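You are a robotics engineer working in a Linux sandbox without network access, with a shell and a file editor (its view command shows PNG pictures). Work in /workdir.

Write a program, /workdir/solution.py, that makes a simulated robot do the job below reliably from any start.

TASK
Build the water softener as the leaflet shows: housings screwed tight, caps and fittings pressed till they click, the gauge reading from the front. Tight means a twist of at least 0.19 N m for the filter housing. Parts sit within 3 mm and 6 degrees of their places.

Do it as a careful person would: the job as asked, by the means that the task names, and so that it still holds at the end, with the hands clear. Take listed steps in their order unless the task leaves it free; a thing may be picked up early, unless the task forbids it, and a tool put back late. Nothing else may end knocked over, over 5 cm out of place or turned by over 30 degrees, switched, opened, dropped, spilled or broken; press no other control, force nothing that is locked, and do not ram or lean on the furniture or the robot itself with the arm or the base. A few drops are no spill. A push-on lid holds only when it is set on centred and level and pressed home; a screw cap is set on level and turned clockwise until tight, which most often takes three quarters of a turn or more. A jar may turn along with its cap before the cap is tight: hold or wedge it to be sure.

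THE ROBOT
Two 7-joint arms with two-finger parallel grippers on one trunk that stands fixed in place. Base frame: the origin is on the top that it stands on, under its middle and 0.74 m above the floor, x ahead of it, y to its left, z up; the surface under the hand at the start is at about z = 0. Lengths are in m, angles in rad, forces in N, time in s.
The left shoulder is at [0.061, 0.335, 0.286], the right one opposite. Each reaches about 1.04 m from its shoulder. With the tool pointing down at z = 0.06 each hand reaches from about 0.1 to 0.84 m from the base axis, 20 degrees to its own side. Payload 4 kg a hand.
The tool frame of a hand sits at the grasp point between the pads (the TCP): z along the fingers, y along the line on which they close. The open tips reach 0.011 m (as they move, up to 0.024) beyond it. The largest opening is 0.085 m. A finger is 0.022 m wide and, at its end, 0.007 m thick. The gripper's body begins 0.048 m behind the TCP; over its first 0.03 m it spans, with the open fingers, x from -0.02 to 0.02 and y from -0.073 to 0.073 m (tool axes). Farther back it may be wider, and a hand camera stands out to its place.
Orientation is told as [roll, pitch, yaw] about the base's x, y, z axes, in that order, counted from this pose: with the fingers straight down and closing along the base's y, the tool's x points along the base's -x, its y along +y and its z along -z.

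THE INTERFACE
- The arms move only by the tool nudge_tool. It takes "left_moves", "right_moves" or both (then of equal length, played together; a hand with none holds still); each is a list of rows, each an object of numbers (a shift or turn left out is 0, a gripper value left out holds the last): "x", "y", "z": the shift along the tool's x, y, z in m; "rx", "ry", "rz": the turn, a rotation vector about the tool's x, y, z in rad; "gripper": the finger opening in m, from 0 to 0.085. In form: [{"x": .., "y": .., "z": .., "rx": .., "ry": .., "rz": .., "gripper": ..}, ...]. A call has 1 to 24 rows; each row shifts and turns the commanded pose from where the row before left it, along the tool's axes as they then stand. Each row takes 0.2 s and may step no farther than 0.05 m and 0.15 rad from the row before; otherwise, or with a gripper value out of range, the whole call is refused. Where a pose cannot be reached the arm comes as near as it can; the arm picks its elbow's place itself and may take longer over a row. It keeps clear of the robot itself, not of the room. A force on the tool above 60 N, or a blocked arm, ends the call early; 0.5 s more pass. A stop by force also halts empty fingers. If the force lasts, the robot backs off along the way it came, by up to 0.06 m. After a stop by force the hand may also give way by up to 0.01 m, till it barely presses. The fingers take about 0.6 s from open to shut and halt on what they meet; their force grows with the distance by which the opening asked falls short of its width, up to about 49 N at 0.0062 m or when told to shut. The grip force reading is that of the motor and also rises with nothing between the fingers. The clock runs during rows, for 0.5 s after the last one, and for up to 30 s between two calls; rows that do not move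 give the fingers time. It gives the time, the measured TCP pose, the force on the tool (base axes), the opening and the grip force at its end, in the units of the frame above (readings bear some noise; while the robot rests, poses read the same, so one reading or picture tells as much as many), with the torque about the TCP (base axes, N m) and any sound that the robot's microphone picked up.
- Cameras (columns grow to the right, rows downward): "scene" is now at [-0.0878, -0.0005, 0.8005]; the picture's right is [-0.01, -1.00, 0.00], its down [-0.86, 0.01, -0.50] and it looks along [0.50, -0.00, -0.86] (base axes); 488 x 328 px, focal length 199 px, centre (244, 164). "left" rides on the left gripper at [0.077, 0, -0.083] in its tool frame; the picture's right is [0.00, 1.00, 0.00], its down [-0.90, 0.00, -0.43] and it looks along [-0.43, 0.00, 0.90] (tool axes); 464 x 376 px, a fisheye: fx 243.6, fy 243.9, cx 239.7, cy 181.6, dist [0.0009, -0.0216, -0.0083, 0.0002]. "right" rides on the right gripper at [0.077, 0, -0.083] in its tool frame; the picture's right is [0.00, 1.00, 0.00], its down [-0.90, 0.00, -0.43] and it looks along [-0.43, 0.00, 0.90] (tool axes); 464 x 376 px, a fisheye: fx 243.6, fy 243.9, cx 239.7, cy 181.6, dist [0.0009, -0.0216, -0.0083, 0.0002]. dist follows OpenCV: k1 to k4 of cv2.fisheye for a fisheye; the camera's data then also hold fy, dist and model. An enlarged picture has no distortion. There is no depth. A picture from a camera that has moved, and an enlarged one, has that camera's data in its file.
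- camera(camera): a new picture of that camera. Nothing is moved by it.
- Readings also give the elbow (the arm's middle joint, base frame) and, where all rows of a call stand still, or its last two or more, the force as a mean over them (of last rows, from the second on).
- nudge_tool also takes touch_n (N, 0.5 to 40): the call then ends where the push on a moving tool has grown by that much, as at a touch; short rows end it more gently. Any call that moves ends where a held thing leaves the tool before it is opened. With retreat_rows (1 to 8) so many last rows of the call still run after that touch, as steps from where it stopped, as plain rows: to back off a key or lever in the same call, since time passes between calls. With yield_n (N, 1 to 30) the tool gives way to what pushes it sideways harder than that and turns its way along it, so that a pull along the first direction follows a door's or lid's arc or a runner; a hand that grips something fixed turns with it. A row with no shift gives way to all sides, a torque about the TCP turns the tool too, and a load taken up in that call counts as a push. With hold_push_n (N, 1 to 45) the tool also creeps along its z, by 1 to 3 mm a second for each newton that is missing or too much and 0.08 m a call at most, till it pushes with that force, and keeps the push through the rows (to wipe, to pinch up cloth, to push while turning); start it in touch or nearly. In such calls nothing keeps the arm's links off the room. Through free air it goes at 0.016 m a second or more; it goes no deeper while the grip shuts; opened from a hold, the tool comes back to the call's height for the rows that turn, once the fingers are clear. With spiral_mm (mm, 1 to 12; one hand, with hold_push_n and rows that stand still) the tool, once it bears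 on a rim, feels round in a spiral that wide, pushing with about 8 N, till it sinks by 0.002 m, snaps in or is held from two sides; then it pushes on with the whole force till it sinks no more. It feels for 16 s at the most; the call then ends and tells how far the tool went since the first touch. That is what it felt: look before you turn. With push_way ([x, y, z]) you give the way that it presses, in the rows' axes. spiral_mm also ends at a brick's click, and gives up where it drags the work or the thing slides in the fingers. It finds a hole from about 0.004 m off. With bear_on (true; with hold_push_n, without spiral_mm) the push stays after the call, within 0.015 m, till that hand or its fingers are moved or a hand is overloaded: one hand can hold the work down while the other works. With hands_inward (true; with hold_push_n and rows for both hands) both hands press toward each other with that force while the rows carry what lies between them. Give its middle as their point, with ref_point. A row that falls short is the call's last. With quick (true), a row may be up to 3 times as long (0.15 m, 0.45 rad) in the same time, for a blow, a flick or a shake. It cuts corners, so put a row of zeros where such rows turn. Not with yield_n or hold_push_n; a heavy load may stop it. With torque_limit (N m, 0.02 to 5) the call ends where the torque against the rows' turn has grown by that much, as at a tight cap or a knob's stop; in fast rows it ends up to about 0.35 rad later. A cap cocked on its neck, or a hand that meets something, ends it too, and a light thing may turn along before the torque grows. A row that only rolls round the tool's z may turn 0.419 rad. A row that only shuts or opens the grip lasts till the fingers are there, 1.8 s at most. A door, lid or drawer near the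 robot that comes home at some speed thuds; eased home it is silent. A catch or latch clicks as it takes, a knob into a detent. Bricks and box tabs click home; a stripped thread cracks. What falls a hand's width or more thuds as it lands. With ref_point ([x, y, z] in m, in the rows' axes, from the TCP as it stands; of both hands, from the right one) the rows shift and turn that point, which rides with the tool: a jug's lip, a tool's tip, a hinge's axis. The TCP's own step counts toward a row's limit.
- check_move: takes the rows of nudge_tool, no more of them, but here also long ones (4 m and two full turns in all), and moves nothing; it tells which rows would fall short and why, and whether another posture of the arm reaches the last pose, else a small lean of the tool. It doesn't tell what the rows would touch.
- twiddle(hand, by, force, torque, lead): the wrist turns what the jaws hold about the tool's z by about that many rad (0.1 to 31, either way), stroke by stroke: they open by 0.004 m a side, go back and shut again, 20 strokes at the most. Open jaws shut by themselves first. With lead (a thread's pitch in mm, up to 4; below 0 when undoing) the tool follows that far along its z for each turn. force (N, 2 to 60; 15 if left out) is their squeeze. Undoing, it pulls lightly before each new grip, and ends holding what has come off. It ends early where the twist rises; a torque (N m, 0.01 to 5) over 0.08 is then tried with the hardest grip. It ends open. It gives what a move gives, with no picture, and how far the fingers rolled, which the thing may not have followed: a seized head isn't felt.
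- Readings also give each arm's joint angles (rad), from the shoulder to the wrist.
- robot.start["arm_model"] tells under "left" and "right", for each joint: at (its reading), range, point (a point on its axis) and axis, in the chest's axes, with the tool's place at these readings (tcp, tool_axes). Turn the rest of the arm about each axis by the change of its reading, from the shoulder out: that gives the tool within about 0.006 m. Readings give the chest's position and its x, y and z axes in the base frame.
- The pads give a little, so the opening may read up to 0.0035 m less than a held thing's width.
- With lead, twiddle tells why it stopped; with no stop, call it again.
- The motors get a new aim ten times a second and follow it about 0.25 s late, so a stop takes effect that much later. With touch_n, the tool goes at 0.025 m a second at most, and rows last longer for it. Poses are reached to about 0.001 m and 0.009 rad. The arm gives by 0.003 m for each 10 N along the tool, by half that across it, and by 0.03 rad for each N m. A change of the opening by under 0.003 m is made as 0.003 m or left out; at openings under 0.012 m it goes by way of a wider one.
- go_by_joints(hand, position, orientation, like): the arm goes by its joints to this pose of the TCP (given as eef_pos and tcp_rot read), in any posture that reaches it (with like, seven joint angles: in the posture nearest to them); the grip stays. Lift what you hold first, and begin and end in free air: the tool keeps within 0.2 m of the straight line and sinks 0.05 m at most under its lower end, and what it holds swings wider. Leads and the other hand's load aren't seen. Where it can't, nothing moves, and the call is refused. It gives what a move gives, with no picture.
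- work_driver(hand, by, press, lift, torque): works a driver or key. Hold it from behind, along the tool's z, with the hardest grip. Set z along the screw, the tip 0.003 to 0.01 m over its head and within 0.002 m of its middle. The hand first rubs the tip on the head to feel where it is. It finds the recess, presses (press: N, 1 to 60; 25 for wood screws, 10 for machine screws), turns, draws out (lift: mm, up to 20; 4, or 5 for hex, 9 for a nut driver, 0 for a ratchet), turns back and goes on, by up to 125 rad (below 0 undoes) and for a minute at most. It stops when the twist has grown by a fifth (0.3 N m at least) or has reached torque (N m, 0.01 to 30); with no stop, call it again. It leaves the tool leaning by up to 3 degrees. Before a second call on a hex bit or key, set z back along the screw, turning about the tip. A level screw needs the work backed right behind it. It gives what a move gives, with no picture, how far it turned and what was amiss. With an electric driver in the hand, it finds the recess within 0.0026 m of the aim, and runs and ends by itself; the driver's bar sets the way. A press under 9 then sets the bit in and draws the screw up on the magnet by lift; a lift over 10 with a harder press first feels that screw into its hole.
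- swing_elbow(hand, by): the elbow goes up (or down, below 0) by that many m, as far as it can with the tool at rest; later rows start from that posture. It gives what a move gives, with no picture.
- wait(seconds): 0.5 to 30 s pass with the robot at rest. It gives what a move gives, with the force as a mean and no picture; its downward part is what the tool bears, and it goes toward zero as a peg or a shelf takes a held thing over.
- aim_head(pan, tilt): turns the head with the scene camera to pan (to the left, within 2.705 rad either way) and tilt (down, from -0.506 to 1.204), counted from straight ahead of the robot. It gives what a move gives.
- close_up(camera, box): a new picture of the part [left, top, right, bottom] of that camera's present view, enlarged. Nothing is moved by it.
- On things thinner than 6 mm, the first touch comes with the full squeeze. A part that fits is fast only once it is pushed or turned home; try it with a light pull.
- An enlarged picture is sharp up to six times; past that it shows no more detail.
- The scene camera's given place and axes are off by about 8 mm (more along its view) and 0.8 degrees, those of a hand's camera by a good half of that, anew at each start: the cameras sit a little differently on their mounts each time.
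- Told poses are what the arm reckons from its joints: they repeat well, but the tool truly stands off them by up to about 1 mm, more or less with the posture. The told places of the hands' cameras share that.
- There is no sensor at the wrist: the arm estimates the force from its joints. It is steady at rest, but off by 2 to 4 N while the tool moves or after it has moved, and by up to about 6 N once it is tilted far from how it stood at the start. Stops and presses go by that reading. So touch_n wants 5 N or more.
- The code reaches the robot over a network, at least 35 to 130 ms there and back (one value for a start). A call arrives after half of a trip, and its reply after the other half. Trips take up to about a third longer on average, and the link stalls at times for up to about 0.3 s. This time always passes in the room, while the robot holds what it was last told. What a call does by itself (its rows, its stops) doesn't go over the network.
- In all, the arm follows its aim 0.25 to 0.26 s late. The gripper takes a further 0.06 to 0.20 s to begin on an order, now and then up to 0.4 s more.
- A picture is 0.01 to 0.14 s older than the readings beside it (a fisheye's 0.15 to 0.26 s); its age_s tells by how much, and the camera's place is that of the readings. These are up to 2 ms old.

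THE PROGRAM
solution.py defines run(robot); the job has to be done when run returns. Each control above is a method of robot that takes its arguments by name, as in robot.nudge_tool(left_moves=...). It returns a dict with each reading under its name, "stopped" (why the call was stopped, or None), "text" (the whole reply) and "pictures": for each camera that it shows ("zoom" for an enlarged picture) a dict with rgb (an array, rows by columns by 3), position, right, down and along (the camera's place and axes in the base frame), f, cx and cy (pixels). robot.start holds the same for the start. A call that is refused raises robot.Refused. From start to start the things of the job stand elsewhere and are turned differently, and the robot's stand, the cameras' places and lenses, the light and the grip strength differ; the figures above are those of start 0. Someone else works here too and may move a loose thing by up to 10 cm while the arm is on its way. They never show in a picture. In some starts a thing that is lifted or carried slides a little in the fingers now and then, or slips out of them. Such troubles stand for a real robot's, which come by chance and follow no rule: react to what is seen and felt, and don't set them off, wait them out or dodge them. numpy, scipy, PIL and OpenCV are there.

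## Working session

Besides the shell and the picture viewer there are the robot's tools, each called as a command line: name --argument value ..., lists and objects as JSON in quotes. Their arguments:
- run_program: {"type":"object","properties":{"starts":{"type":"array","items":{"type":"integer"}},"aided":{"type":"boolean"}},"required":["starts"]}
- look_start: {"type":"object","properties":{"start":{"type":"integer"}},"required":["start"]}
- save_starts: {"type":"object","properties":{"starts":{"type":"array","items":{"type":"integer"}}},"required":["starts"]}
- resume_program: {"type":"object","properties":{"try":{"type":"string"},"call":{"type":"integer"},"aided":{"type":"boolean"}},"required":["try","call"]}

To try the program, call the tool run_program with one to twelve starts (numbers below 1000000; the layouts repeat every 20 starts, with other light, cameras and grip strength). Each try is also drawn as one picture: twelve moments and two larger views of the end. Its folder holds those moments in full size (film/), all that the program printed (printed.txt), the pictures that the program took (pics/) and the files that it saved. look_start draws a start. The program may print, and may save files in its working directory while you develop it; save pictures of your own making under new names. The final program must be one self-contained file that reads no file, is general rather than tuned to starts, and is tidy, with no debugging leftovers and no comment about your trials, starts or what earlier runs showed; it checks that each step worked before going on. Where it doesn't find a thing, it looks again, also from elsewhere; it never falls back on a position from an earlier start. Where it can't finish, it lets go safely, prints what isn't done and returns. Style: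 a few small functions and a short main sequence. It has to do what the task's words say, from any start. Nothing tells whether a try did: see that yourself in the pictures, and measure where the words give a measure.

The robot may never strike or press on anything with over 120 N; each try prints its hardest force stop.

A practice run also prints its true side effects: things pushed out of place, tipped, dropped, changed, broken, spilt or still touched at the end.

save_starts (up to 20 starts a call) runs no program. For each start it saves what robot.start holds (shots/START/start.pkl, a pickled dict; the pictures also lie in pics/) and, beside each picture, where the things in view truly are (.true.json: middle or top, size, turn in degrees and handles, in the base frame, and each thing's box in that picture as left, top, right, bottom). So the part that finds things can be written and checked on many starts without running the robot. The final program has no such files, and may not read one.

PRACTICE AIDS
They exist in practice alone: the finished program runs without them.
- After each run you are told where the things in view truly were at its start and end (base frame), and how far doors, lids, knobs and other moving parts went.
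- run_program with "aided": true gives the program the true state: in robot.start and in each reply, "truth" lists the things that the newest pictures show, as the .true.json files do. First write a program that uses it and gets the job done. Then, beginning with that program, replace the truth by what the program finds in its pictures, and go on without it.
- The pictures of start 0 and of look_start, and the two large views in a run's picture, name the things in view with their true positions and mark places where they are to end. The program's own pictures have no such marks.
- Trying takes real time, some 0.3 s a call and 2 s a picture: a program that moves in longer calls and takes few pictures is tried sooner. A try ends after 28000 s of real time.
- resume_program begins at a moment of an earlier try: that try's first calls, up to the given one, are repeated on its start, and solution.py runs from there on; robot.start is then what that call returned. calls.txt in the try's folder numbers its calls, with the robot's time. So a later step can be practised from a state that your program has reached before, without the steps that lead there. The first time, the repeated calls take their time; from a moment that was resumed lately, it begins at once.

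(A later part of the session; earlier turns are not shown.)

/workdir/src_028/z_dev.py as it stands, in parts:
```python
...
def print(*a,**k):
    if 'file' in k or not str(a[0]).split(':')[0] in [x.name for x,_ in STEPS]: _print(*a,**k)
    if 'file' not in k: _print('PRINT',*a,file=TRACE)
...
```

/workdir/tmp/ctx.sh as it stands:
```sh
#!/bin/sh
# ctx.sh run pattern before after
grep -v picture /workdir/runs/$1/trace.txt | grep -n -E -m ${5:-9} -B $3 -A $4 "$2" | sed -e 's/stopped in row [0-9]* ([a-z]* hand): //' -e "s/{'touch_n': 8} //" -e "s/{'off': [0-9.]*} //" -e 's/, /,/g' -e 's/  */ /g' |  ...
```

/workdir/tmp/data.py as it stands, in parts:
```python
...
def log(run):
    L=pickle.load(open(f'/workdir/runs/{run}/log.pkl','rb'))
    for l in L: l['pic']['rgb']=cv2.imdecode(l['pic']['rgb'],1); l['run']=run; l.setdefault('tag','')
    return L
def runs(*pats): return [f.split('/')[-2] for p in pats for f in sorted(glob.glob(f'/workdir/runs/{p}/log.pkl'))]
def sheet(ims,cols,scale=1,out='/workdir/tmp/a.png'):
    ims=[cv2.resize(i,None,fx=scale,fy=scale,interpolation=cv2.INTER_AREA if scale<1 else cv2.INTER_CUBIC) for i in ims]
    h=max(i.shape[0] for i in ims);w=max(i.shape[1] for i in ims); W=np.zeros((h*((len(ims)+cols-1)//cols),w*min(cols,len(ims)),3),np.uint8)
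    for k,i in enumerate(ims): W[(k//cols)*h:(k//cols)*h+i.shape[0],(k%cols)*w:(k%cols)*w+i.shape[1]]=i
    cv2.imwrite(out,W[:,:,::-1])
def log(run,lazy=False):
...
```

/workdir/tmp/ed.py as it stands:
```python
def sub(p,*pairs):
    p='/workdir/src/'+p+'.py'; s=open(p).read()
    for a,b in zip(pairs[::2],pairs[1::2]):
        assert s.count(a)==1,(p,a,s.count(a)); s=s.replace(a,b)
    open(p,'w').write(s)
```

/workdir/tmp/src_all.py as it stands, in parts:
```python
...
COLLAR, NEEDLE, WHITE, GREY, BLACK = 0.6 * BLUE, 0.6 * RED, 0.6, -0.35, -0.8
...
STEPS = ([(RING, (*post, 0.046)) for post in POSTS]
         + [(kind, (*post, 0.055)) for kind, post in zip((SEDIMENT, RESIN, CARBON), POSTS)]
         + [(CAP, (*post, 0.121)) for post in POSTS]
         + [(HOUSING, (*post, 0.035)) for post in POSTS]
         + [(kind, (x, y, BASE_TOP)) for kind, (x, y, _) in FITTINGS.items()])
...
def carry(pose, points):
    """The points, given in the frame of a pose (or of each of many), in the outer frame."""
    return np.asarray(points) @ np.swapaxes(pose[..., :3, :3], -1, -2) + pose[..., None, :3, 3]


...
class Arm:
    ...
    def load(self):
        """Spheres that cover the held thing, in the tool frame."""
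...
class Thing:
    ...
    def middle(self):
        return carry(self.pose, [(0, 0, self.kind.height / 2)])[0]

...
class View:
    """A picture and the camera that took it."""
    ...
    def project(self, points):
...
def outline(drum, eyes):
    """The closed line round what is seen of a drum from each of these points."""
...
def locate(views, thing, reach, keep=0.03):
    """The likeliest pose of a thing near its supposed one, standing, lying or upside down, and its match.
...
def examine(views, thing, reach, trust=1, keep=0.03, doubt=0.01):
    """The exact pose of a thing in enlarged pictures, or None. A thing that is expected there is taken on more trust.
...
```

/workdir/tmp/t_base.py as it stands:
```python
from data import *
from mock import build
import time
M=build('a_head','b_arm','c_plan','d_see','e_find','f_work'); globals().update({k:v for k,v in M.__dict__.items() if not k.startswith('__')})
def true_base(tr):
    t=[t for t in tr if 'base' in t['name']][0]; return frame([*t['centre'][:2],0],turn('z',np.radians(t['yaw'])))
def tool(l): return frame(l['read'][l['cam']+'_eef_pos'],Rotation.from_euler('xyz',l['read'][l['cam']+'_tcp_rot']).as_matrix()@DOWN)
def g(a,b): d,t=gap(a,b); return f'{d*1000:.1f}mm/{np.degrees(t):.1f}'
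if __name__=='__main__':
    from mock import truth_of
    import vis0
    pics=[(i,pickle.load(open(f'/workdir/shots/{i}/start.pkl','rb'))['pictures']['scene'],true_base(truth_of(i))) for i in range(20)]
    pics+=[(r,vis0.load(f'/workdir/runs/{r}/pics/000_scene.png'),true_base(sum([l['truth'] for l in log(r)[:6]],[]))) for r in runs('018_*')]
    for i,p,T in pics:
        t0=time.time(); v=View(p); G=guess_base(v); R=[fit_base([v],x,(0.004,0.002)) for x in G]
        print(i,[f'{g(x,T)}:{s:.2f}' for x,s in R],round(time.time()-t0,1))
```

```bash
cd /workdir && tmp/ctx.sh 031_start48 "plan pressure" 1 14 2 | cut -c1-190; grep -n "picture" runs/031_start48/trace.txt | tail -30 | head -8; cat tmp/data.py
```

```text
481-572 1213.2 R slide<rise<place<bring [0.3718,0.0436,0.0994] [0.002,-0.155,1.883] F [-1.6,1.0,0.7] w 0.0397 0.1 
482:== plan pressure gauge right final cost 8.8 width 0.032 lean 0.75 0.75 [0.29 0.0417 0.034 ] cpu 149
483-573 1214.4 R slide<travel<go<approach [0.3716,0.0433,0.1593] [0.002,-0.154,1.883] F [-1.8,1.5,0.7] w 0.0397 0.1 
484-574 1217.5 R swing<travel<go<approach [0.3816,-0.2555,0.1359] [0.191,-0.395,1.464] F [-2.1,-0.7,1.3] w 0.0397 0.1 
485-575 1220.7 R swing<travel<go<approach [0.2945,-0.3736,0.1597] [0.0,-0.75,1.046] F [-4.7,1.5,1.9] w 0.0397 0.0 
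486-576 1221.8 R slide<travel<go<approach [0.2936,-0.3738,0.1042] [0.0,-0.752,1.045] F [-3.6,1.4,3.4] w 0.0397 0.1 
487-577 1222.8 R grip<approach<pick<bring [0.2938,-0.3734,0.1047] [0.0,-0.751,1.044] F [-3.6,1.6,2.7] w 0.0465 0.0 
488- examine pressure gauge 1 0.86 [ 0.3005 -0.3621 0.015 ] tilt 0 | err -0.5 2.9 0.0 true tilt 0 yaw err -0.1
489-580 1227.8 R slide<approach<pick<bring [0.2955,-0.3712,0.0587] [0.0,-0.752,1.044] F [-2.8,0.9,3.1] w 0.0465 0.1 
490- examine pressure gauge 2 0.29 NONE [ 0.3006 -0.3621 0.015 ] tilt 0 | err -0.4 2.9 0.0 true tilt 0 yaw err -0.1
491-PRINT pressure gauge: it is no longer where it was
492-583 1232.0 R grip<recover [0.2956,-0.3713,0.0588] [0.0,-0.751,1.053] F [-3.0,0.5,3.7] w 0.0583 0.1 
493-584 1233.4 R slide<rise<recover [0.2953,-0.3713,0.1188] [-0.002,-0.748,1.051] F [-3.8,1.0,0.8] w 0.0583 0.1 
494-585 1236.0 L swing<travel<go<outlook [0.3903,0.1409,0.26] [-0.002,-0.002,3.14] F [0.1,0.2,-0.7] w 0.0301 0.1 
495- seated False 0.04 [0.2842 0.0397 0.045 ] tilt 0 | err -16.8 404.7 30.0 true tilt 0 yaw err 96.5
496-588 1240.0 L swing<travel<go<outlook [0.2952,-0.1714,0.2596] [-0.002,0.0,-3.141] F [0.1,0.9,-1.1] w 0.0301 0.1 
497- examine pressure gauge 1 0.75 [ 0.3003 -0.3624 0.015 ] tilt 0 | err -0.7 2.5 -0.0 true tilt 0 yaw err 0.1
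498:== plan pressure gauge right final cost 10.2 width 0.032 lean 0.75 0.75 [0.29 0.0417 0.034 ] cpu 161
499-593 1253.5 L swing<travel<make_room<go [0.3816,0.1018,0.3142] [0.003,0.002,-2.621] F [1.4,-1.0,0.4] w 0.0301 0.0 
500-594 1255.6 L swing<travel<make_room<go [0.279,0.308,0.2998] [-0.002,-0.002,-2.092] F [0.3,-0.3,-0.7] w 0.0301 0.0 
501-595 1256.7 R swing<travel<go<approach [0.295,-0.3715,0.1044] [0.0,-0.75,1.049] F [-3.8,2.1,1.0] w 0.0583 0.1 
502-596 1257.7 R grip<approach<pick<bring [0.295,-0.3714,0.1044] [-0.002,-0.751,1.051] F [-3.8,2.0,1.0] w 0.0465 0.1 
503- examine pressure gauge 1 0.88 [ 0.3005 -0.3624 0.015 ] tilt 0 | err -0.5 2.6 -0.0 true tilt 0 yaw err 0.1
504-599 1262.4 R slide<approach<pick<bring [0.2951,-0.3719,0.0594] [-0.002,-0.751,1.051] F [-2.8,1.6,2.4] w 0.0465 0.1 
505- examine pressure gauge 2 0.29 NONE [ 0.3006 -0.3624 0.015 ] tilt 0 | err -0.4 2.6 -0.0 true tilt 0 yaw err 0.1
506-PRINT pressure gauge: it is no longer where it was
507-602 1266.5 R grip<recover [0.295,-0.3718,0.0595] [-0.002,-0.751,1.042] F [-2.7,1.8,2.5] w 0.0583 0.0 
508-603 1268.0 R slide<rise<recover [0.2949,-0.3714,0.1201] [-0.002,-0.749,1.042] F [-3.7,1.0,2.4] w 0.0583 0.1 
509-604 1270.5 L swing<travel<go<outlook [0.4261,0.0778,0.2598] [0.0,-0.002,-2.094] F [1.2,0.0,-0.4] w 0.0301 0.0 
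510- seated False 0.04 [0.2832 0.0397 0.045 ] tilt 0 | err -17.8 404.7 30.0 true tilt 0 yaw err 124.9
511-607 1274.2 L swing<travel<go<outlook [0.2948,-0.1722,0.2598] [0.002,0.002,-3.142] F [1.3,-0.2,0.9] w 0.0301 0.0 
512- examine pressure gauge 1 0.75 [ 0.3006 -0.3624 0.015 ] tilt 0 | err -0.4 2.6 0.0 true tilt 0 yaw err -0.1
704:682   picture 134 look<shows_seated<find_part left [196, 165, 274, 243]
707:685   picture 135 look<overviews<search<find_part left 
708:687   picture 136 look<confirm<follow_hints<search right [136, 4, 331, 199]
715:693   picture 137 look<approach<pick<bring right [170, 44, 295, 168]
718:696   picture 138 look<approach<pick<bring right [159, 98, 306, 246]
724:701   picture 139 look<shows_seated<find_part left [127, 164, 205, 242]
727:704   picture 140 look<overviews<search<find_part left 
728:706   picture 141 look<confirm<follow_hints<search right [137, 3, 331, 198]
import pickle,glob,cv2,numpy as np,sys
sys.path.insert(0,'/workdir'); sys.path.insert(0,'/workdir/tmp')
np.set_printoptions(precision=2,suppress=True,linewidth=170)
def log(run):
    L=pickle.load(open(f'/workdir/runs/{run}/log.pkl','rb'))
    for l in L: l['pic']['rgb']=cv2.imdecode(l['pic']['rgb'],1); l['run']=run; l.setdefault('tag','')
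    return L
def runs(*pats): return [f.split('/')[-2] for p in pats for f in sorted(glob.glob(f'/workdir/runs/{p}/log.pkl'))]
def sheet(ims,cols,scale=1,out='/workdir/tmp/a.png'):
    ims=[cv2.resize(i,None,fx=scale,fy=scale,interpolation=cv2.INTER_AREA if scale<1 else cv2.INTER_CUBIC) for i in ims]
    h=max(i.shape[0] for i in ims);w=max(i.shape[1] for i in ims); W=np.zeros((h*((len(ims)+cols-1)//cols),w*min(cols,len(ims)),3),np.uint8)
    for k,i in enumerate(ims): W[(k//cols)*h:(k//cols)*h+i.shape[0],(k%cols)*w:(k%cols)*w+i.shape[1]]=i
    cv2.imwrite(out,W[:,:,::-1])
def log(run,lazy=False):
    L=pickle.load(open(f'/workdir/runs/{run}/log.pkl','rb')); F=[f for f in sorted(glob.glob(f'/workdir/runs/{run}/pics/*.png'),key=lambda f:int(f.split('/')[-1].split('_')[0])) if '/000_' not in f]
    for i,l in enumerate(L):
        l['run']=run; l['i']=i; l.setdefault('tag','')
        if 'rgb' in l['pic']: l['pic']['rgb']=cv2.imdecode(l['pic']['rgb'],1)
        else:
            l['file']=F[len(F)-len(L)+i]
            if not lazy: load(l)
    return L
def load(l):
    if 'rgb' not in l['pic']: l['pic']['rgb']=np.ascontiguousarray(cv2.imread(l['file'])[:,:,::-1])
    return l['pic']
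```

```bash
cd /workdir && grep -E "examine .*nipple|plan .*nipple|PRINT|picture 1[23]" runs/031_start55/trace.txt | cut -c1-170 | tail -70
```

```text
    examine inlet nipple 1 0.37  [ 0.0475 -0.2375  0.0125] tilt 90 | err -0.5 3.5 3.5 true tilt 90
    examine outlet nipple 1 0.60  [ 0.1984 -0.2211  0.0125] tilt 90 | err -0.6 0.9 -0.5 true tilt 90
PRINT filter housing: it slipped out of the fingers
PRINT filter housing: it is no longer where it was
== plan inlet nipple right aside cost 18.0 width 0.043 lean 0.75 0.0 [0.2053 0.3139 0.0125] cpu 186
    examine inlet nipple 1 0.36  [ 0.0511 -0.2365  0.0125] tilt 90 | err 3.1 4.5 3.5 true tilt 90
    examine inlet nipple 2 0.47  [ 0.0482 -0.2409  0.0085] tilt 90 | err 0.2 0.1 -0.5 true tilt 90
570   picture 120 look<aim_load<aim_load<set_down right [176, 157, 301, 282]
== plan inlet nipple left aside cost 11.5 width 0.017 lean 0.75 0.82 [ 0.3589 -0.2447  0.004 ] cpu 188
582   picture 121 look<approach<pick<bring left [177, 34, 309, 166]
    examine inlet nipple 1 0.47  [0.2234 0.3141 0.0125] tilt 90 | err -2.6 0.1 -0.5 true tilt 90
PRINT inlet nipple: it needs another grasp
== plan inlet nipple left aside cost 10.8 width 0.017 lean 0.75 0.82 [ 0.3589 -0.2447  0.004 ] cpu 188
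588   picture 122 look<approach<pick<bring left [178, 34, 310, 167]
    examine inlet nipple 1 0.28  [0.2149 0.3135 0.0125] tilt 90 | err -11.1 -0.5 -0.5 true tilt 90
591   picture 123 look<approach<pick<bring left [167, 86, 323, 242]
    examine inlet nipple 2 0.37  [0.2049 0.3145 0.0125] tilt 90 | err -21.1 0.5 -0.5 true tilt 90
PRINT inlet nipple: it needs another grasp
== plan inlet nipple left aside cost 17.9 width 0.017 lean 0.45 0.45 [0.3053 0.37   0.0125] cpu 195
597   picture 124 look<approach<pick<bring left [186, 82, 300, 196]
    examine inlet nipple 1 0.56  [0.2247 0.3144 0.0125] tilt 90 | err -1.3 0.4 -0.5 true tilt 90
PRINT inlet nipple: it needs another grasp
== plan inlet nipple left aside cost 11.0 width 0.017 lean 0.75 0.82 [ 0.3589 -0.2447  0.004 ] cpu 196
603   picture 125 look<approach<pick<bring left [178, 34, 310, 167]
    examine inlet nipple 1 0.40  [0.2055 0.3143 0.0125] tilt 90 | err -20.5 0.3 -0.5 true tilt 90
PRINT inlet nipple: it needs another grasp
== plan inlet nipple left aside cost 18.0 width 0.017 lean 0.45 0.45 [0.3053 0.37   0.0125] cpu 202
609   picture 126 look<approach<pick<bring left [186, 84, 301, 198]
    examine inlet nipple 1 0.43  [0.2068 0.3141 0.0125] tilt 90 | err -19.2 0.1 -0.5 true tilt 90
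612   picture 127 look<approach<pick<bring left [176, 117, 313, 254]
    examine inlet nipple 2 0.48  [0.2247 0.3142 0.0125] tilt 90 | err -1.3 0.2 -0.5 true tilt 90
PRINT inlet nipple: it needs another grasp
== plan inlet nipple left aside cost 10.9 width 0.017 lean 0.75 0.82 [ 0.3589 -0.2447  0.004 ] cpu 204
618   picture 128 look<approach<pick<bring left [177, 35, 310, 167]
    examine inlet nipple 1 0.40  [0.2056 0.3144 0.0125] tilt 90 | err -20.4 0.4 -0.5 true tilt 90
PRINT inlet nipple: it needs another grasp
== plan inlet nipple left aside cost 17.9 width 0.017 lean 0.45 0.45 [0.3053 0.37   0.0125] cpu 211
624   picture 129 look<approach<pick<bring left [187, 83, 301, 197]
    examine inlet nipple 1 0.42  [0.2068 0.3142 0.0125] tilt 90 | err -19.2 0.2 -0.5 true tilt 90
627   picture 130 look<approach<pick<bring left [177, 119, 313, 255]
    examine inlet nipple 2 0.48  [0.2247 0.3143 0.0125] tilt 90 | err -1.3 0.3 -0.5 true tilt 90
PRINT inlet nipple: it needs another grasp
== plan inlet nipple left aside cost 10.9 width 0.017 lean 0.75 0.82 [ 0.3589 -0.2447  0.004 ] cpu 212
633   picture 131 look<approach<pick<bring left [178, 35, 310, 167]
    examine inlet nipple 1 0.40  [0.2051 0.3142 0.0125] tilt 90 | err -20.9 0.2 -0.5 true tilt 90
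PRINT inlet nipple: it needs another grasp
== plan inlet nipple left aside cost 18.0 width 0.017 lean 0.45 0.45 [0.3053 0.37   0.0125] cpu 218
639   picture 132 look<approach<pick<bring left [187, 82, 302, 197]
    examine inlet nipple 1 0.55  [0.2245 0.3144 0.0125] tilt 90 | err -1.5 0.4 -0.5 true tilt 90
PRINT inlet nipple: it needs another grasp
== plan inlet nipple left aside cost 11.0 width 0.017 lean 0.75 0.82 [ 0.3589 -0.2447  0.004 ] cpu 219
645   picture 133 look<approach<pick<bring left [178, 34, 310, 166]
    examine inlet nipple 1 0.49  [0.224  0.3144 0.0125] tilt 90 | err -2.0 0.4 -0.5 true tilt 90
648   picture 134 look<approach<pick<bring left [166, 85, 321, 240]
    examine inlet nipple 2 0.47  [0.2237 0.3143 0.0125] tilt 90 | err -2.3 0.3 -0.5 true tilt 90
657   picture 135 look<aim_load<aim_load<set_down left [181, 145, 308, 272]
== plan inlet nipple right final cost 4.5 width 0.017 lean 0.0 0.0 [0.213  0.1576 0.034 ] cpu 220
668   picture 136 look<approach<pick<bring right [184, 127, 296, 239]
    examine inlet nipple 1 0.57  [ 0.3595 -0.2451  0.0255] tilt 0 | err 0.5 0.9 -0.5 true tilt 0
671   picture 137 look<approach<pick<bring right [168, 146, 310, 287]
    examine inlet nipple 2 0.51  [ 0.3595 -0.2452  0.0255] tilt 0 | err 0.5 0.8 -0.5 true tilt 0
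680   picture 138 look<check_base<insert<place right 
682   picture 139 look<aim_load<aim_load<insert right [176, 178, 302, 304]
== plan outlet nipple right aside cost 13.8 width 0.017 lean 0.75 0.82 [0.2939 0.4636 0.004 ] cpu 222
    examine outlet nipple 1 0.67  [ 0.2005 -0.2228  0.0125] tilt 90 | err 0.5 0.2 -0.5 true tilt 90
    examine outlet nipple 2 0.55  [ 0.2005 -0.223   0.0125] tilt 90 | err 0.5 0.0 -0.5 true tilt 90
== plan outlet nipple left final cost 6.9 width 0.017 lean 0.0 0.0 [ 0.1254 -0.0544  0.034 ] cpu 223
    examine outlet nipple 1 0.52  [0.2942 0.4659 0.0255] tilt 0 | err -0.8 -0.1 -0.5 true tilt 0
    examine outlet nipple 2 0.56  [0.2942 0.4658 0.0255] tilt 0 | err -0.8 -0.2 -0.5 true tilt 0
PRINT The water softener is built.
```

```bash
cd /workdir/tmp && cat > t_nip.py <<'E'
from t_base import *
KINDS={k.name:k for k,_ in STEPS}
def mk(l,pose):
    v=View(load(l)); v.pose=pose; return v
def draw(v,kind,pose,col,im):
    eye=carry(np.linalg.inv(pose),[v.eye])
    for c,d in kind.looks:
        px=v.project(carry(pose,outline(d,eye)[0])); cv2.polylines(im,[(px*16).astype(np.int32)],True,col,1,cv2.LINE_AA,4)
if __name__=='__main__':
    L=log(sys.argv[1],True); ims=[]
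    for i in map(int,sys.argv[2:]):
        name,before,poses,reach=L[i]['examine']; kind=KINDS[name]
        vs=[mk(L[i-len(poses)+1+k],p) for k,p in enumerate(poses)]
        t=[t for t in L[i]['truth'] if t['name']==name][0]
        p,s=locate(vs,Thing(kind,before),0.012,0.08)
        print(i,len(vs),'before',before[:3,2],Thing(kind,before).middle*1000,'after',p[:3,2],Thing(kind,p).middle*1000,round(s,2),'true',t['centre'],t['yaw'])
        im=vs[-1].picture['rgb'].copy(); draw(vs[-1],kind,p,(255,0,0),im); ims.append(cv2.resize(im,(400,400)))
    sheet(ims,3)
E
OMP_NUM_THREADS=1 python t_nip.py 031_start55 121 122 123 124 126 127
```

```text
121 1 before [1. 0. 0.] [226.75 313.88  12.5 ] after [ 1.  0. -0.] [223.5  313.88  12.5 ] 0.46 true [0.226, 0.314, 0.013] -90.0
122 1 before [ 1.   -0.01 -0.  ] [223.37 314.07  12.5 ] after [ 0.99 -0.12 -0.  ] [215.14 313.53  12.5 ] 0.28 true [0.226, 0.314, 0.013] -90.0
123 2 before [ 0.99 -0.12 -0.  ] [214.9  313.46  12.5 ] after [-1.   -0.01 -0.  ] [205.06 314.4   12.5 ] 0.37 true [0.226, 0.314, 0.013] -90.0
124 1 before [-1.   -0.01 -0.  ] [204.93 314.45  12.5 ] after [1.   0.01 0.  ] [224.67 314.55  12.5 ] 0.55 true [0.226, 0.314, 0.013] -90.0
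126 1 before [-1.   -0.01  0.  ] [205.52 314.32  12.5 ] after [-1. -0. -0.] [206.77 314.38  12.5 ] 0.41 true [0.226, 0.314, 0.013] -90.0
127 2 before [-1.   -0.01 -0.  ] [206.77 314.07  12.5 ] after [1. 0. 0.] [224.92 314.13  12.5 ] 0.51 true [0.226, 0.314, 0.013] -90.0
```

View /workdir/tmp/a.png

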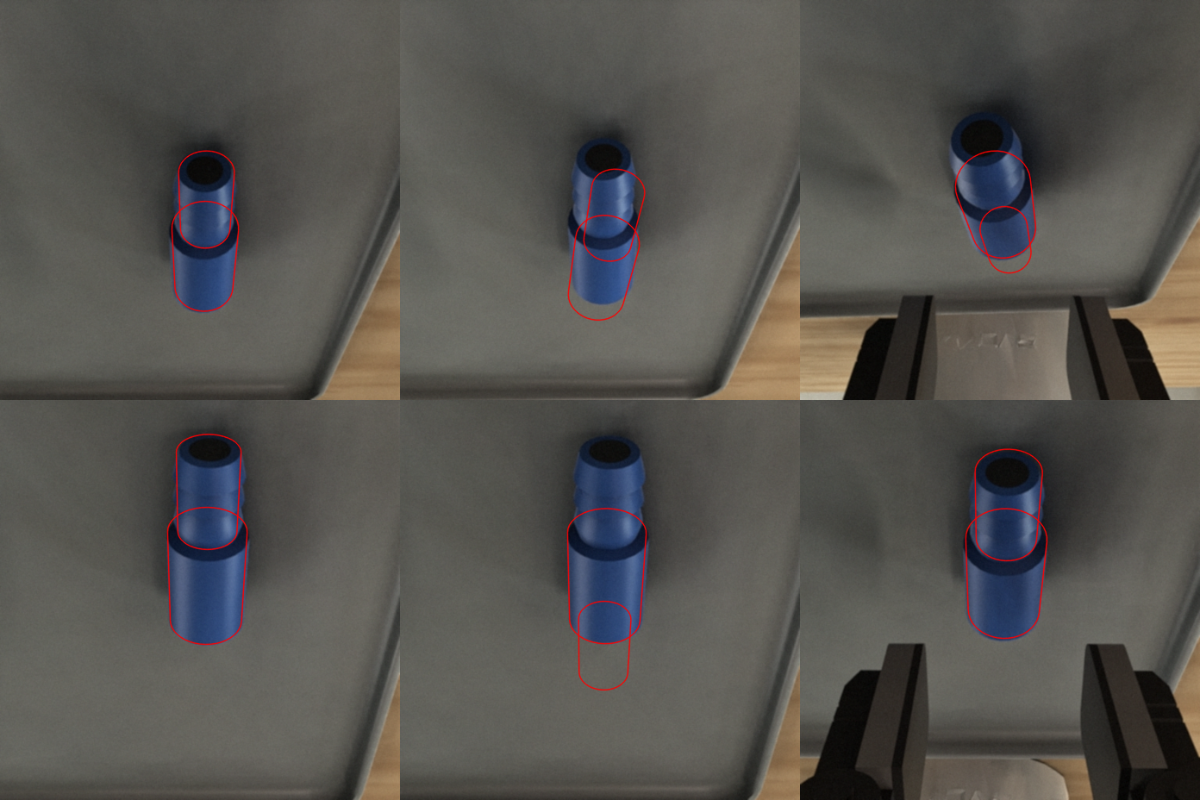

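```bash
cd /workdir/tmp && cat t_ex.py | head -60; python - <<'E'
from data import *
from collections import Counter
c=Counter()
for r in runs('0[23]*'):
    L=pickle.load(open(f'/workdir/runs/{r}/log.pkl','rb'))
    for l in L:
        if 'examine' in l and l['truth']: c[l['examine'][0]]+=1
        if 'hold' in l and l['truth']: c['hold '+l['hold'][0]]+=1
print(c)
E
```

```text
from t_base import *
from multiprocessing import Pool
KINDS={k.name:k for k,_ in STEPS}
def paint(v,kind,pose,im=None,col=(255,0,255)):
    im=v.picture['rgb'].copy() if im is None else im
    eye=(np.linalg.inv(pose)@np.r_[v.eye,1])[None,:3]
    for d in kind.body:
        cv2.polylines(im,[(v.project(carry(pose,outline(d,eye)[0]))*8).astype(np.int32)],True,col,2,cv2.LINE_AA,3)
    cv2.circle(im,tuple(int(x) for x in v.project(pose[:3,3])),7,(0,255,0),-1)
    return im
def one(s):
    kind=KINDS[s['name']]; v=View(dict(s['pic'],rgb=cv2.imread(s['file'])[:,:,::-1])); v.pose=s['vp']; t=s['true']; prior=s['prior']
    if prior is None:
        c=np.array(t['centre']); z=t['foot_top_z'][0] if t['tilt'] in(0,90,180) else 0.004; prior=frame((c[0]+0.004,c[1]-0.004,z))
        if kind is HOUSING and t['tilt']==90:
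            P=frame(around(prior[:3,3],0.08,0.005)); prior=P[match([v],kind.looks[:1],P,0.006).argmax()]
    rec={}; _s=M.settle; _d=M.read_dial
    def st(*a):
        r=_s(*a); rec['c']=r[1]; return r
    def rd(*a):
        r=_d(*a); rec["c"]=r[1]; return r
    M.settle=st; M.read_dial=rd
    import dataclasses; old=kind.sure; object.__setattr__(kind,"sure",-9); q=examine([v],Thing(kind,prior),s["reach"]); object.__setattr__(kind,"sure",old); M.settle=_s; M.read_dial=_d
    if q is None: q=prior
    th=Thing(kind,q); out=dict(id=f"{s['run'][1:3]}_{s['run'][9:]}:{s['i']}",score=rec['c'],pitch=round(np.degrees(th.pitch)),who=s['who'],true=t,listed=s['listed'])
    if t:
        c=np.array(t['centre']); ray=v.eye-th.middle; m=th.middle+ray/ray[2]*(c[2]-th.middle[2]); out['err']=np.linalg.norm(m-c)*1000
        out['yaw']=(np.degrees(np.arctan2(q[1,0],q[0,0]))-t['yaw']+180)%360-180
    im=cv2.resize(paint(v,kind,q),(300,300),interpolation=cv2.INTER_AREA); cv2.putText(im,f"{out['id']} {out['score']:.2f} p{out['pitch']}",(3,22),0,0.7,(255,0,0),2); out['im']=im
    return out
if __name__=='__main__':
    S=[s for s in pickle.load(open('set.pkl','rb')) if sys.argv[1] in s['name']]
    rng=np.random.default_rng(0); n=int(sys.argv[2]) if len(sys.argv)>2 else 80
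    odd=[s for s in S if s['true'] and s['true']['tilt']>5]; up=[s for s in S if s['true'] and s['true']['tilt']<=5]; no=[s for s in S if not s['true']]
    pick_=lambda X:[X[i] for i in rng.permutation(len(X))[:n]]
    t0=time.time()
    with Pool(2) as p: R=[p.map(one,pick_(X)) for X in (up,odd,no)]
    show=[]
    for name,X in zip(('upright','odd','none'),R):
        if not X: continue
        sure=KINDS[S[0]['name']].sure
        if name=='none': bad=[x for x in X if x['score']>sure*0.85]
        else: bad=[x for x in X if x['err']>4 or abs(x['pitch']-x['true']['tilt'])>50 or x['score']<sure or 'gauge' in sys.argv[1] and name=='upright' and abs(x['yaw'])>5]
        print(name,len(X),'score',np.percentile([x['score'] for x in X],[0,5,25,50,75,95,100]),*(('err',np.percentile([x['err'] for x in X],[50,90,100])) if name!='none' else ()),'bad',len(bad))
        show+=bad[:14] if name!='odd' or len(sys.argv)<4 else X[:28]
    if show: sheet([x['im'] for x in show],7,0.66)
    print(round(time.time()-t0),'s')
Counter({'inlet nipple': 871, 'cartridge cap': 711, 'filter housing': 553, 'sealing ring': 510, 'blending knob': 455, 'outlet nipple': 308, 'pressure gauge': 303, 'sediment cartridge': 192, 'hold cartridge cap': 178, 'carbon cartridge': 177, 'resin cartridge': 174, 'hold sealing ring': 163, 'hold inlet nipple': 136, 'hold filter housing': 125, 'hold outlet nipple': 75, 'hold sediment cartridge': 64, 'hold resin cartridge': 54, 'hold carbon cartridge': 49, 'hold blending knob': 44, 'hold pressure gauge': 35})
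```

```bash
cd /workdir/tmp && cp -r ../src ../src_031 && cat > t_n2.py <<'E'
from t_base import *
from multiprocessing import Pool
import dataclasses
KINDS={k.name:k for k,_ in STEPS}
def samples(word,pats=('02[4-9]*','03*')):
    S=[]
    for r in runs(*pats):
        try: L=log(r,True)
        except Exception as e: continue
        for i,l in enumerate(L):
            if 'examine' in l and word in l['examine'][0] and l['truth'] and len(l['examine'])==4:
                name,before,poses,reach=l['examine']
                ts=[t for t in l['truth'] if t['name']==name and np.linalg.norm(np.array(t['centre'])-Thing(KINDS[name],before).middle)<0.04]
                ls=[L[i-len(poses)+1+k] for k in range(len(poses))]
                if any('file' not in x for x in ls): continue
                S.append(dict(id=f"{r[1:3]}_{r[9:]}:{i}",name=name,before=before,poses=poses,reach=reach,pics=[(x['pic'],x['file']) for x in ls],true=ts[0] if ts else None,who=l['who']))
    return S
def views(s):
    out=[]
    for (pic,f),p in zip(s['pics'],s['poses']):
        v=View(dict(pic,rgb=np.ascontiguousarray(cv2.imread(f)[:,:,::-1]))); v.pose=p; out.append(v)
    return out
def draw(v,kind,pose,col=(255,0,0)):
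    im=v.picture['rgb'].copy(); eye=carry(np.linalg.inv(pose),[v.eye])
    for c,d in kind.looks:
        px=v.project(carry(pose,outline(d,eye)[0])); cv2.polylines(im,[(px*16).astype(np.int32)],True,col,1,cv2.LINE_AA,4)
    return im
if __name__=='__main__':
    S=samples(sys.argv[1]); print(len(S),sum(s['true'] is None for s in S),sum(s['true'] is not None and s['true']['tilt']>45 for s in S))
    pickle.dump(S,open(f'set_{sys.argv[1]}.pkl','wb'))
E
python t_n2.py nipple; python t_n2.py gauge
```

```text
1070 478 348
278 122 1
```

```bash
cd /workdir/tmp && cat ed.py; python - <<'E'
from ed import sub
sub('a_head','''# face shows only from above (1) or from below (-1). The weight tells how much its outline counts.
Drum = namedtuple("Drum", "bottom top radius x y wall face weight", defaults=(0, 0, 0, 0, 1))''',
'''# face shows only from above (1) or from below (-1). The weight tells how much its outline counts; a joined top (1) or
# bottom (-1) has none, as the same colour goes on there.
Drum = namedtuple("Drum", "bottom top radius x y wall face weight joined", defaults=(0, 0, 0, 0, 1, 0))''')
sub('d_see','''    """How much a drum's outline counts from each of these points."""
    slope = (eyes[:, 2:] - drum.top) / np.linalg.norm(eyes, axis=1, keepdims=True)
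    return drum.weight * (np.clip(3 * drum.face * slope + (1 if drum.top > drum.bottom else -0.3), 0, 1) if drum.face else 1)''',
'''    """How much a drum's outline counts from each of these points."""
    if not drum.face:
        return drum.weight * np.repeat((drum.joined < 1, 1, drum.joined > -1, 1), (21, 6, 21, 6))
    slope = (eyes[:, 2:] - drum.top) / np.linalg.norm(eyes, axis=1, keepdims=True)
    return drum.weight * np.clip(3 * drum.face * slope + (1 if drum.top > drum.bottom else -0.3), 0, 1)''')
E
cat > t_n3.py <<'E'
from t_n2 import *
S=pickle.load(open('set_nipple.pkl','rb'))
def variant(v,c):
    return {'old':((c,Drum(0.0004,0.0247,0.0082)),(c,Drum(0.0247,0.0425,0.0061))),
     'j61':((c,Drum(0.0004,0.0247,0.0082,joined=1)),(c,Drum(0.0247,0.0425,0.0061,joined=-1))),
     'j66':((c,Drum(0.0004,0.0247,0.0082,joined=1)),(c,Drum(0.0247,0.0425,0.0066,joined=-1))),
     'j66b':((c,Drum(0.0004,0.0247,0.0082,joined=1)),(None,Drum(0.043,0.043,0.0042,face=1,weight=1.5)),(c,Drum(0.0247,0.0425,0.0066,joined=-1))),
    }[v]
def one(a):
    s,v=a; k0=KINDS[s['name']]; kind=dataclasses.replace(k0,looks=variant(v,k0.looks[0][0]),sure=-9); vs=views(s)
    rec={}; _s=M.settle
    def st(*a):
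        r=_s(*a); rec['c']=r[1]; return r
    M.settle=st
    q=examine(vs,Thing(kind,s['before']),s['reach'],*((1.3,0.08,0.12) if 'approach' in s['who'] else ())); M.settle=_s
    th=Thing(kind,q); t=s['true']; out=dict(id=s['id'],score=rec['c'],pitch=round(np.degrees(th.pitch)),true=t,pose=q,who=s['who'])
    if t:
        c=np.array(t['centre']); ray=vs[-1].eye-th.middle; m=th.middle+ray/ray[2]*(c[2]-th.middle[2]); out['err']=np.linalg.norm(m-c)*1000
        out['dir']=abs((np.degrees(np.arctan2(q[1,2],q[0,2]))-t['yaw']-90+180)%360-180) if t['tilt']>45 else 0
    out['im']=cv2.resize(draw(vs[-1],kind,q),(300,300),interpolation=cv2.INTER_AREA); cv2.putText(out['im'],f"{out['id']} {out['score']:.2f}",(3,22),0,0.7,(255,0,0),2)
    return out
if __name__=='__main__':
    rng=np.random.default_rng(0); n=int(sys.argv[1])
    pick_=lambda X:[X[i] for i in rng.permutation(len(X))[:n]]
    ly=pick_([s for s in S if s['true'] and s['true']['tilt']>45 and not s['id'].startswith('31_55')])+[s for s in S if s['id'].startswith('31_55') and s['true'] and s['true']['tilt']>45]
    up=pick_([s for s in S if s['true'] and s['true']['tilt']<=45])[:n//2]; no=pick_([s for s in S if not s['true']])
    for v in sys.argv[2:]:
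        t0=time.time(); show=[]
        with Pool(2) as p: R=[p.map(one,[(s,v) for s in X]) for X in (ly,up,no)]
        for name,X in zip(('lying','upright','none'),R):
            bad=[x for x in X if x['score']>0.38] if name=='none' else [x for x in X if x['err']>4 or abs(x['pitch']-x['true']['tilt'])>50 or x['dir']>20]
            print(v,name,len(X),'score',np.percentile([x['score'] for x in X],[0,5,25,50,75,95,100]),*(('err',np.percentile([x['err'] for x in X],[50,90,100]),'dir',np.percentile([x['dir'] for x in X],[50,90])) if name!='none' else ()),'bad',len(bad))
            show+=sorted(bad,key=lambda x:-x['score'])[:7]
        sheet([x['im'] for x in show],7,0.66); print(round(time.time()-t0),'s')
E
OMP_NUM_THREADS=1 python t_n3.py 90 old j61 j66b j66
```

```text
def sub(p,*pairs):
    p='/workdir/src/'+p+'.py'; s=open(p).read()
    for a,b in zip(pairs[::2],pairs[1::2]):
        assert s.count(a)==1,(p,a,s.count(a)); s=s.replace(a,b)
    open(p,'w').write(s)
old lying 110 score [0.   0.37 0.45 0.54 0.59 0.68 0.73] err [ 1.29  3.54 20.17] dir [ 90.   179.69] bad 84
old upright 45 score [0.24 0.4  0.51 0.61 0.64 0.68 0.71] err [1.12 2.28 6.25] dir [0. 0.] bad 2
old none 90 score [0.01 0.02 0.12 0.15 0.16 0.18 0.2 ] bad 0
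28 s
j61 lying 110 score [0.   0.44 0.63 0.73 0.78 0.86 0.89] err [ 1.13  2.23 15.9 ] dir [ 89.68 179.68] bad 79
j61 upright 45 score [0.44 0.45 0.64 0.77 0.78 0.83 0.84] err [1.02 1.8  4.66] dir [0. 0.] bad 2
j61 none 90 score [0.01 0.02 0.15 0.17 0.2  0.22 0.24] bad 0
28 s
j66b lying 110 score [0.   0.42 0.59 0.71 0.75 0.84 0.89] err [ 1.15  2.21 15.9 ] dir [ 89.99 179.67] bad 76
j66b upright 45 score [0.45 0.53 0.68 0.75 0.8  0.83 0.83] err [0.97 1.56 1.81] dir [0. 0.] bad 0
j66b none 90 score [0.08 0.1  0.15 0.17 0.2  0.23 0.24] bad 0
63 s
j66 lying 110 score [0.   0.45 0.58 0.72 0.77 0.85 0.89] err [ 1.26  2.56 15.9 ] dir [ 89.99 179.69] bad 76
j66 upright 45 score [0.37 0.4  0.62 0.72 0.77 0.82 0.83] err [1.13 1.83 4.09] dir [0. 0.] bad 1
j66 none 90 score [0.01 0.02 0.15 0.17 0.2  0.22 0.24] bad 0
32 s
```

```bash
cd /workdir/tmp && sed -i "s/ or x\['dir'\]>20\]/]/; s/,'dir',np.percentile(\[x\['dir'\] for x in X\],\[50,90\])//" t_n3.py && OMP_NUM_THREADS=1 python t_n3.py 350 old j66b j61
```

```text
old lying 348 score [0.   0.39 0.45 0.54 0.6  0.69 0.74] err [ 1.32  2.89 20.17] bad 25
old upright 175 score [0.24 0.4  0.54 0.62 0.64 0.67 0.71] err [1.1  1.94 9.33] bad 9
old none 350 score [0.01 0.02 0.12 0.14 0.16 0.19 0.2 ] bad 0
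114 s
j66b lying 348 score [0.   0.44 0.57 0.68 0.75 0.84 0.89] err [ 1.26  2.28 15.9 ] bad 7
j66b upright 175 score [0.45 0.56 0.72 0.76 0.79 0.82 0.83] err [1.01 1.57 2.2 ] bad 0
j66b none 350 score [0.07 0.1  0.15 0.17 0.2  0.23 0.24] bad 0
262 s
j61 lying 348 score [0.   0.46 0.62 0.71 0.79 0.86 0.89] err [ 1.21  2.17 15.9 ] bad 12
j61 upright 175 score [0.44 0.48 0.71 0.76 0.79 0.83 0.85] err [1.03 1.7  4.79] bad 3
j61 none 350 score [0.01 0.02 0.15 0.17 0.2  0.22 0.24] bad 0
119 s
```

View /workdir/tmp/a.png

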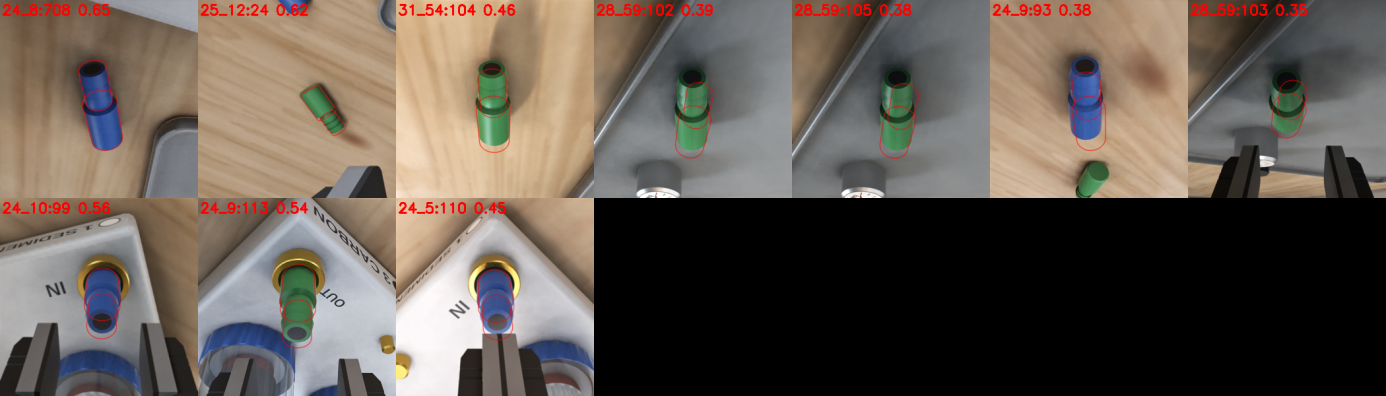

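```bash
cd /workdir/tmp && OMP_NUM_THREADS=1 python - <<'E'
from t_n3 import *
ly=[s for s in S if s['true'] and s['true']['tilt']>45]
with Pool(2) as p: X=p.map(one,[(s,'j66b') for s in ly])
bad=[x for x in X if x['err']>3.5 or abs(x['pitch']-x['true']['tilt'])>50 or x['score']<0.42]
for x in bad: print(x['id'],round(x['score'],2),round(x['err'],1),x['true']['tilt'],x['who'])
sheet([x['im'] for x in bad],7,0.66)
E
```

```text
24_8:708 0.6 5.1 90 look<approach<pick
25_12:24 0.53 4.4 90 look<confirm<follow_hints<survey
26_14:125 0.4 3.2 90 look<approach<pick<bring
26_14:131 0.53 3.9 90 look<approach<pick<bring
26_17:17 0.41 3.2 90 look<confirm<follow_hints<survey
26_17:150 0.32 8.8 90 look<approach<pick<bring
28_40:17 0.4 0.7 90 look<confirm<follow_hints<survey
28_40:100 0.35 9.3 90 look<approach<pick<bring
28_43:105 0.34 11.1 90 look<approach<pick<bring
28_46:17 0.4 2.2 90 look<confirm<follow_hints<survey
28_55:17 0.38 1.6 90 look<confirm<follow_hints<survey
28_55:113 0.0 15.9 90 look<approach<pick<bring
28_59:96 0.75 3.5 90 look<approach<pick<bring
28_59:102 0.35 7.3 90 look<approach<pick<bring
28_59:106 0.73 3.6 90 look<approach<pick<bring
31_43:101 0.3 1.7 90 look<confirm<follow_hints<search
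31_46:17 0.4 2.9 90 look<confirm<follow_hints<survey
31_51:17 0.4 1.8 90 look<confirm<follow_hints<survey
31_55:17 0.38 1.6 90 look<confirm<follow_hints<survey
31_55:118 0.4 1.1 90 look<approach<pick<bring
```

View /workdir/tmp/a.png

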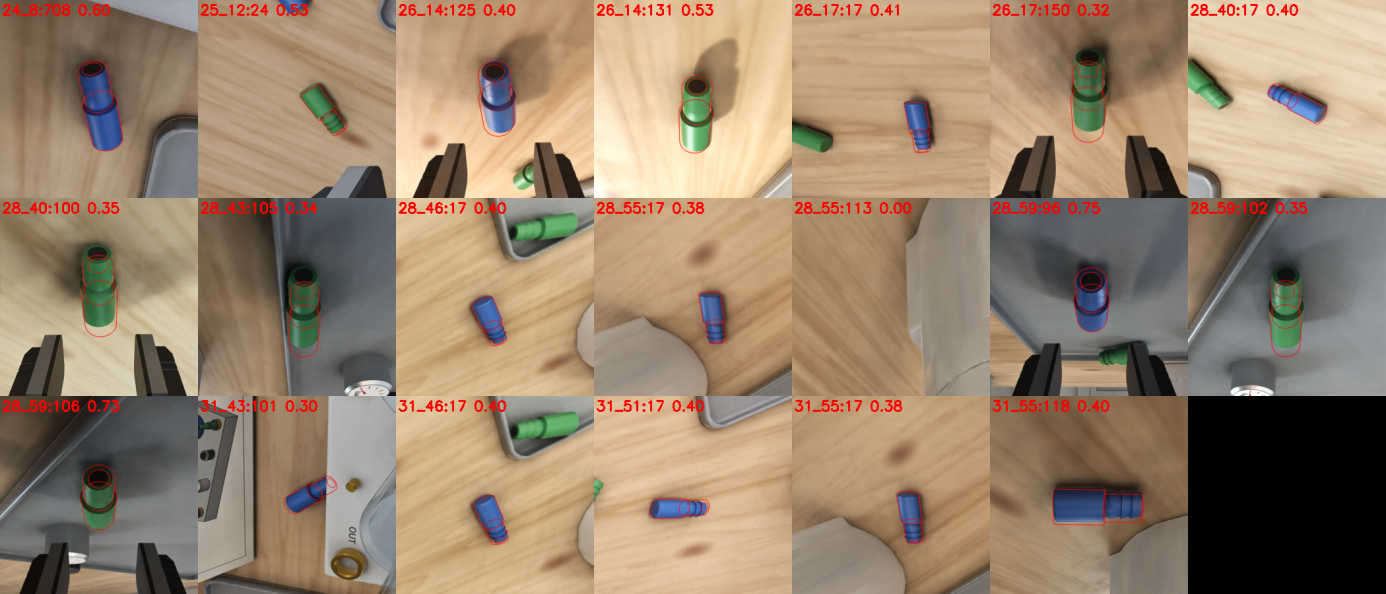

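```bash
cd /workdir/tmp && python - <<'E'
s=open('t_n3.py').read()
s=s.replace("    }[v]","""     'k64':((c,Drum(0.0004,0.0247,0.0082,joined=1)),(BLACK,Drum(0.043,0.043,0.0042,face=1,weight=2)),(c,Drum(0.0247,0.0425,0.0064,joined=-1))),
     'k64w':((c,Drum(0.0004,0.0247,0.0082,joined=1)),(BLACK,Drum(0.043,0.043,0.0042,face=1,weight=3)),(c,Drum(0.0247,0.0425,0.0064,joined=-1))),
    }[v]""")
open('t_n3.py','w').write(s)
E
OMP_NUM_THREADS=1 python t_n3.py 350 k64w k64
```

```text
k64w lying 348 score [0.   0.46 0.68 0.8  0.87 0.91 0.94] err [ 1.22  2.21 15.9 ] bad 4
k64w upright 175 score [0.65 0.7  0.83 0.87 0.89 0.92 0.92] err [1.   1.59 2.32] bad 0
k64w none 350 score [0.09 0.14 0.16 0.18 0.21 0.24 0.3 ] bad 0
181 s
k64 lying 348 score [0.   0.47 0.67 0.79 0.85 0.9  0.93] err [ 1.24  2.18 15.9 ] bad 3
k64 upright 175 score [0.6  0.67 0.8  0.85 0.87 0.9  0.91] err [1.03 1.6  2.2 ] bad 0
k64 none 350 score [0.02 0.1  0.16 0.17 0.2  0.23 0.25] bad 0
183 s
```

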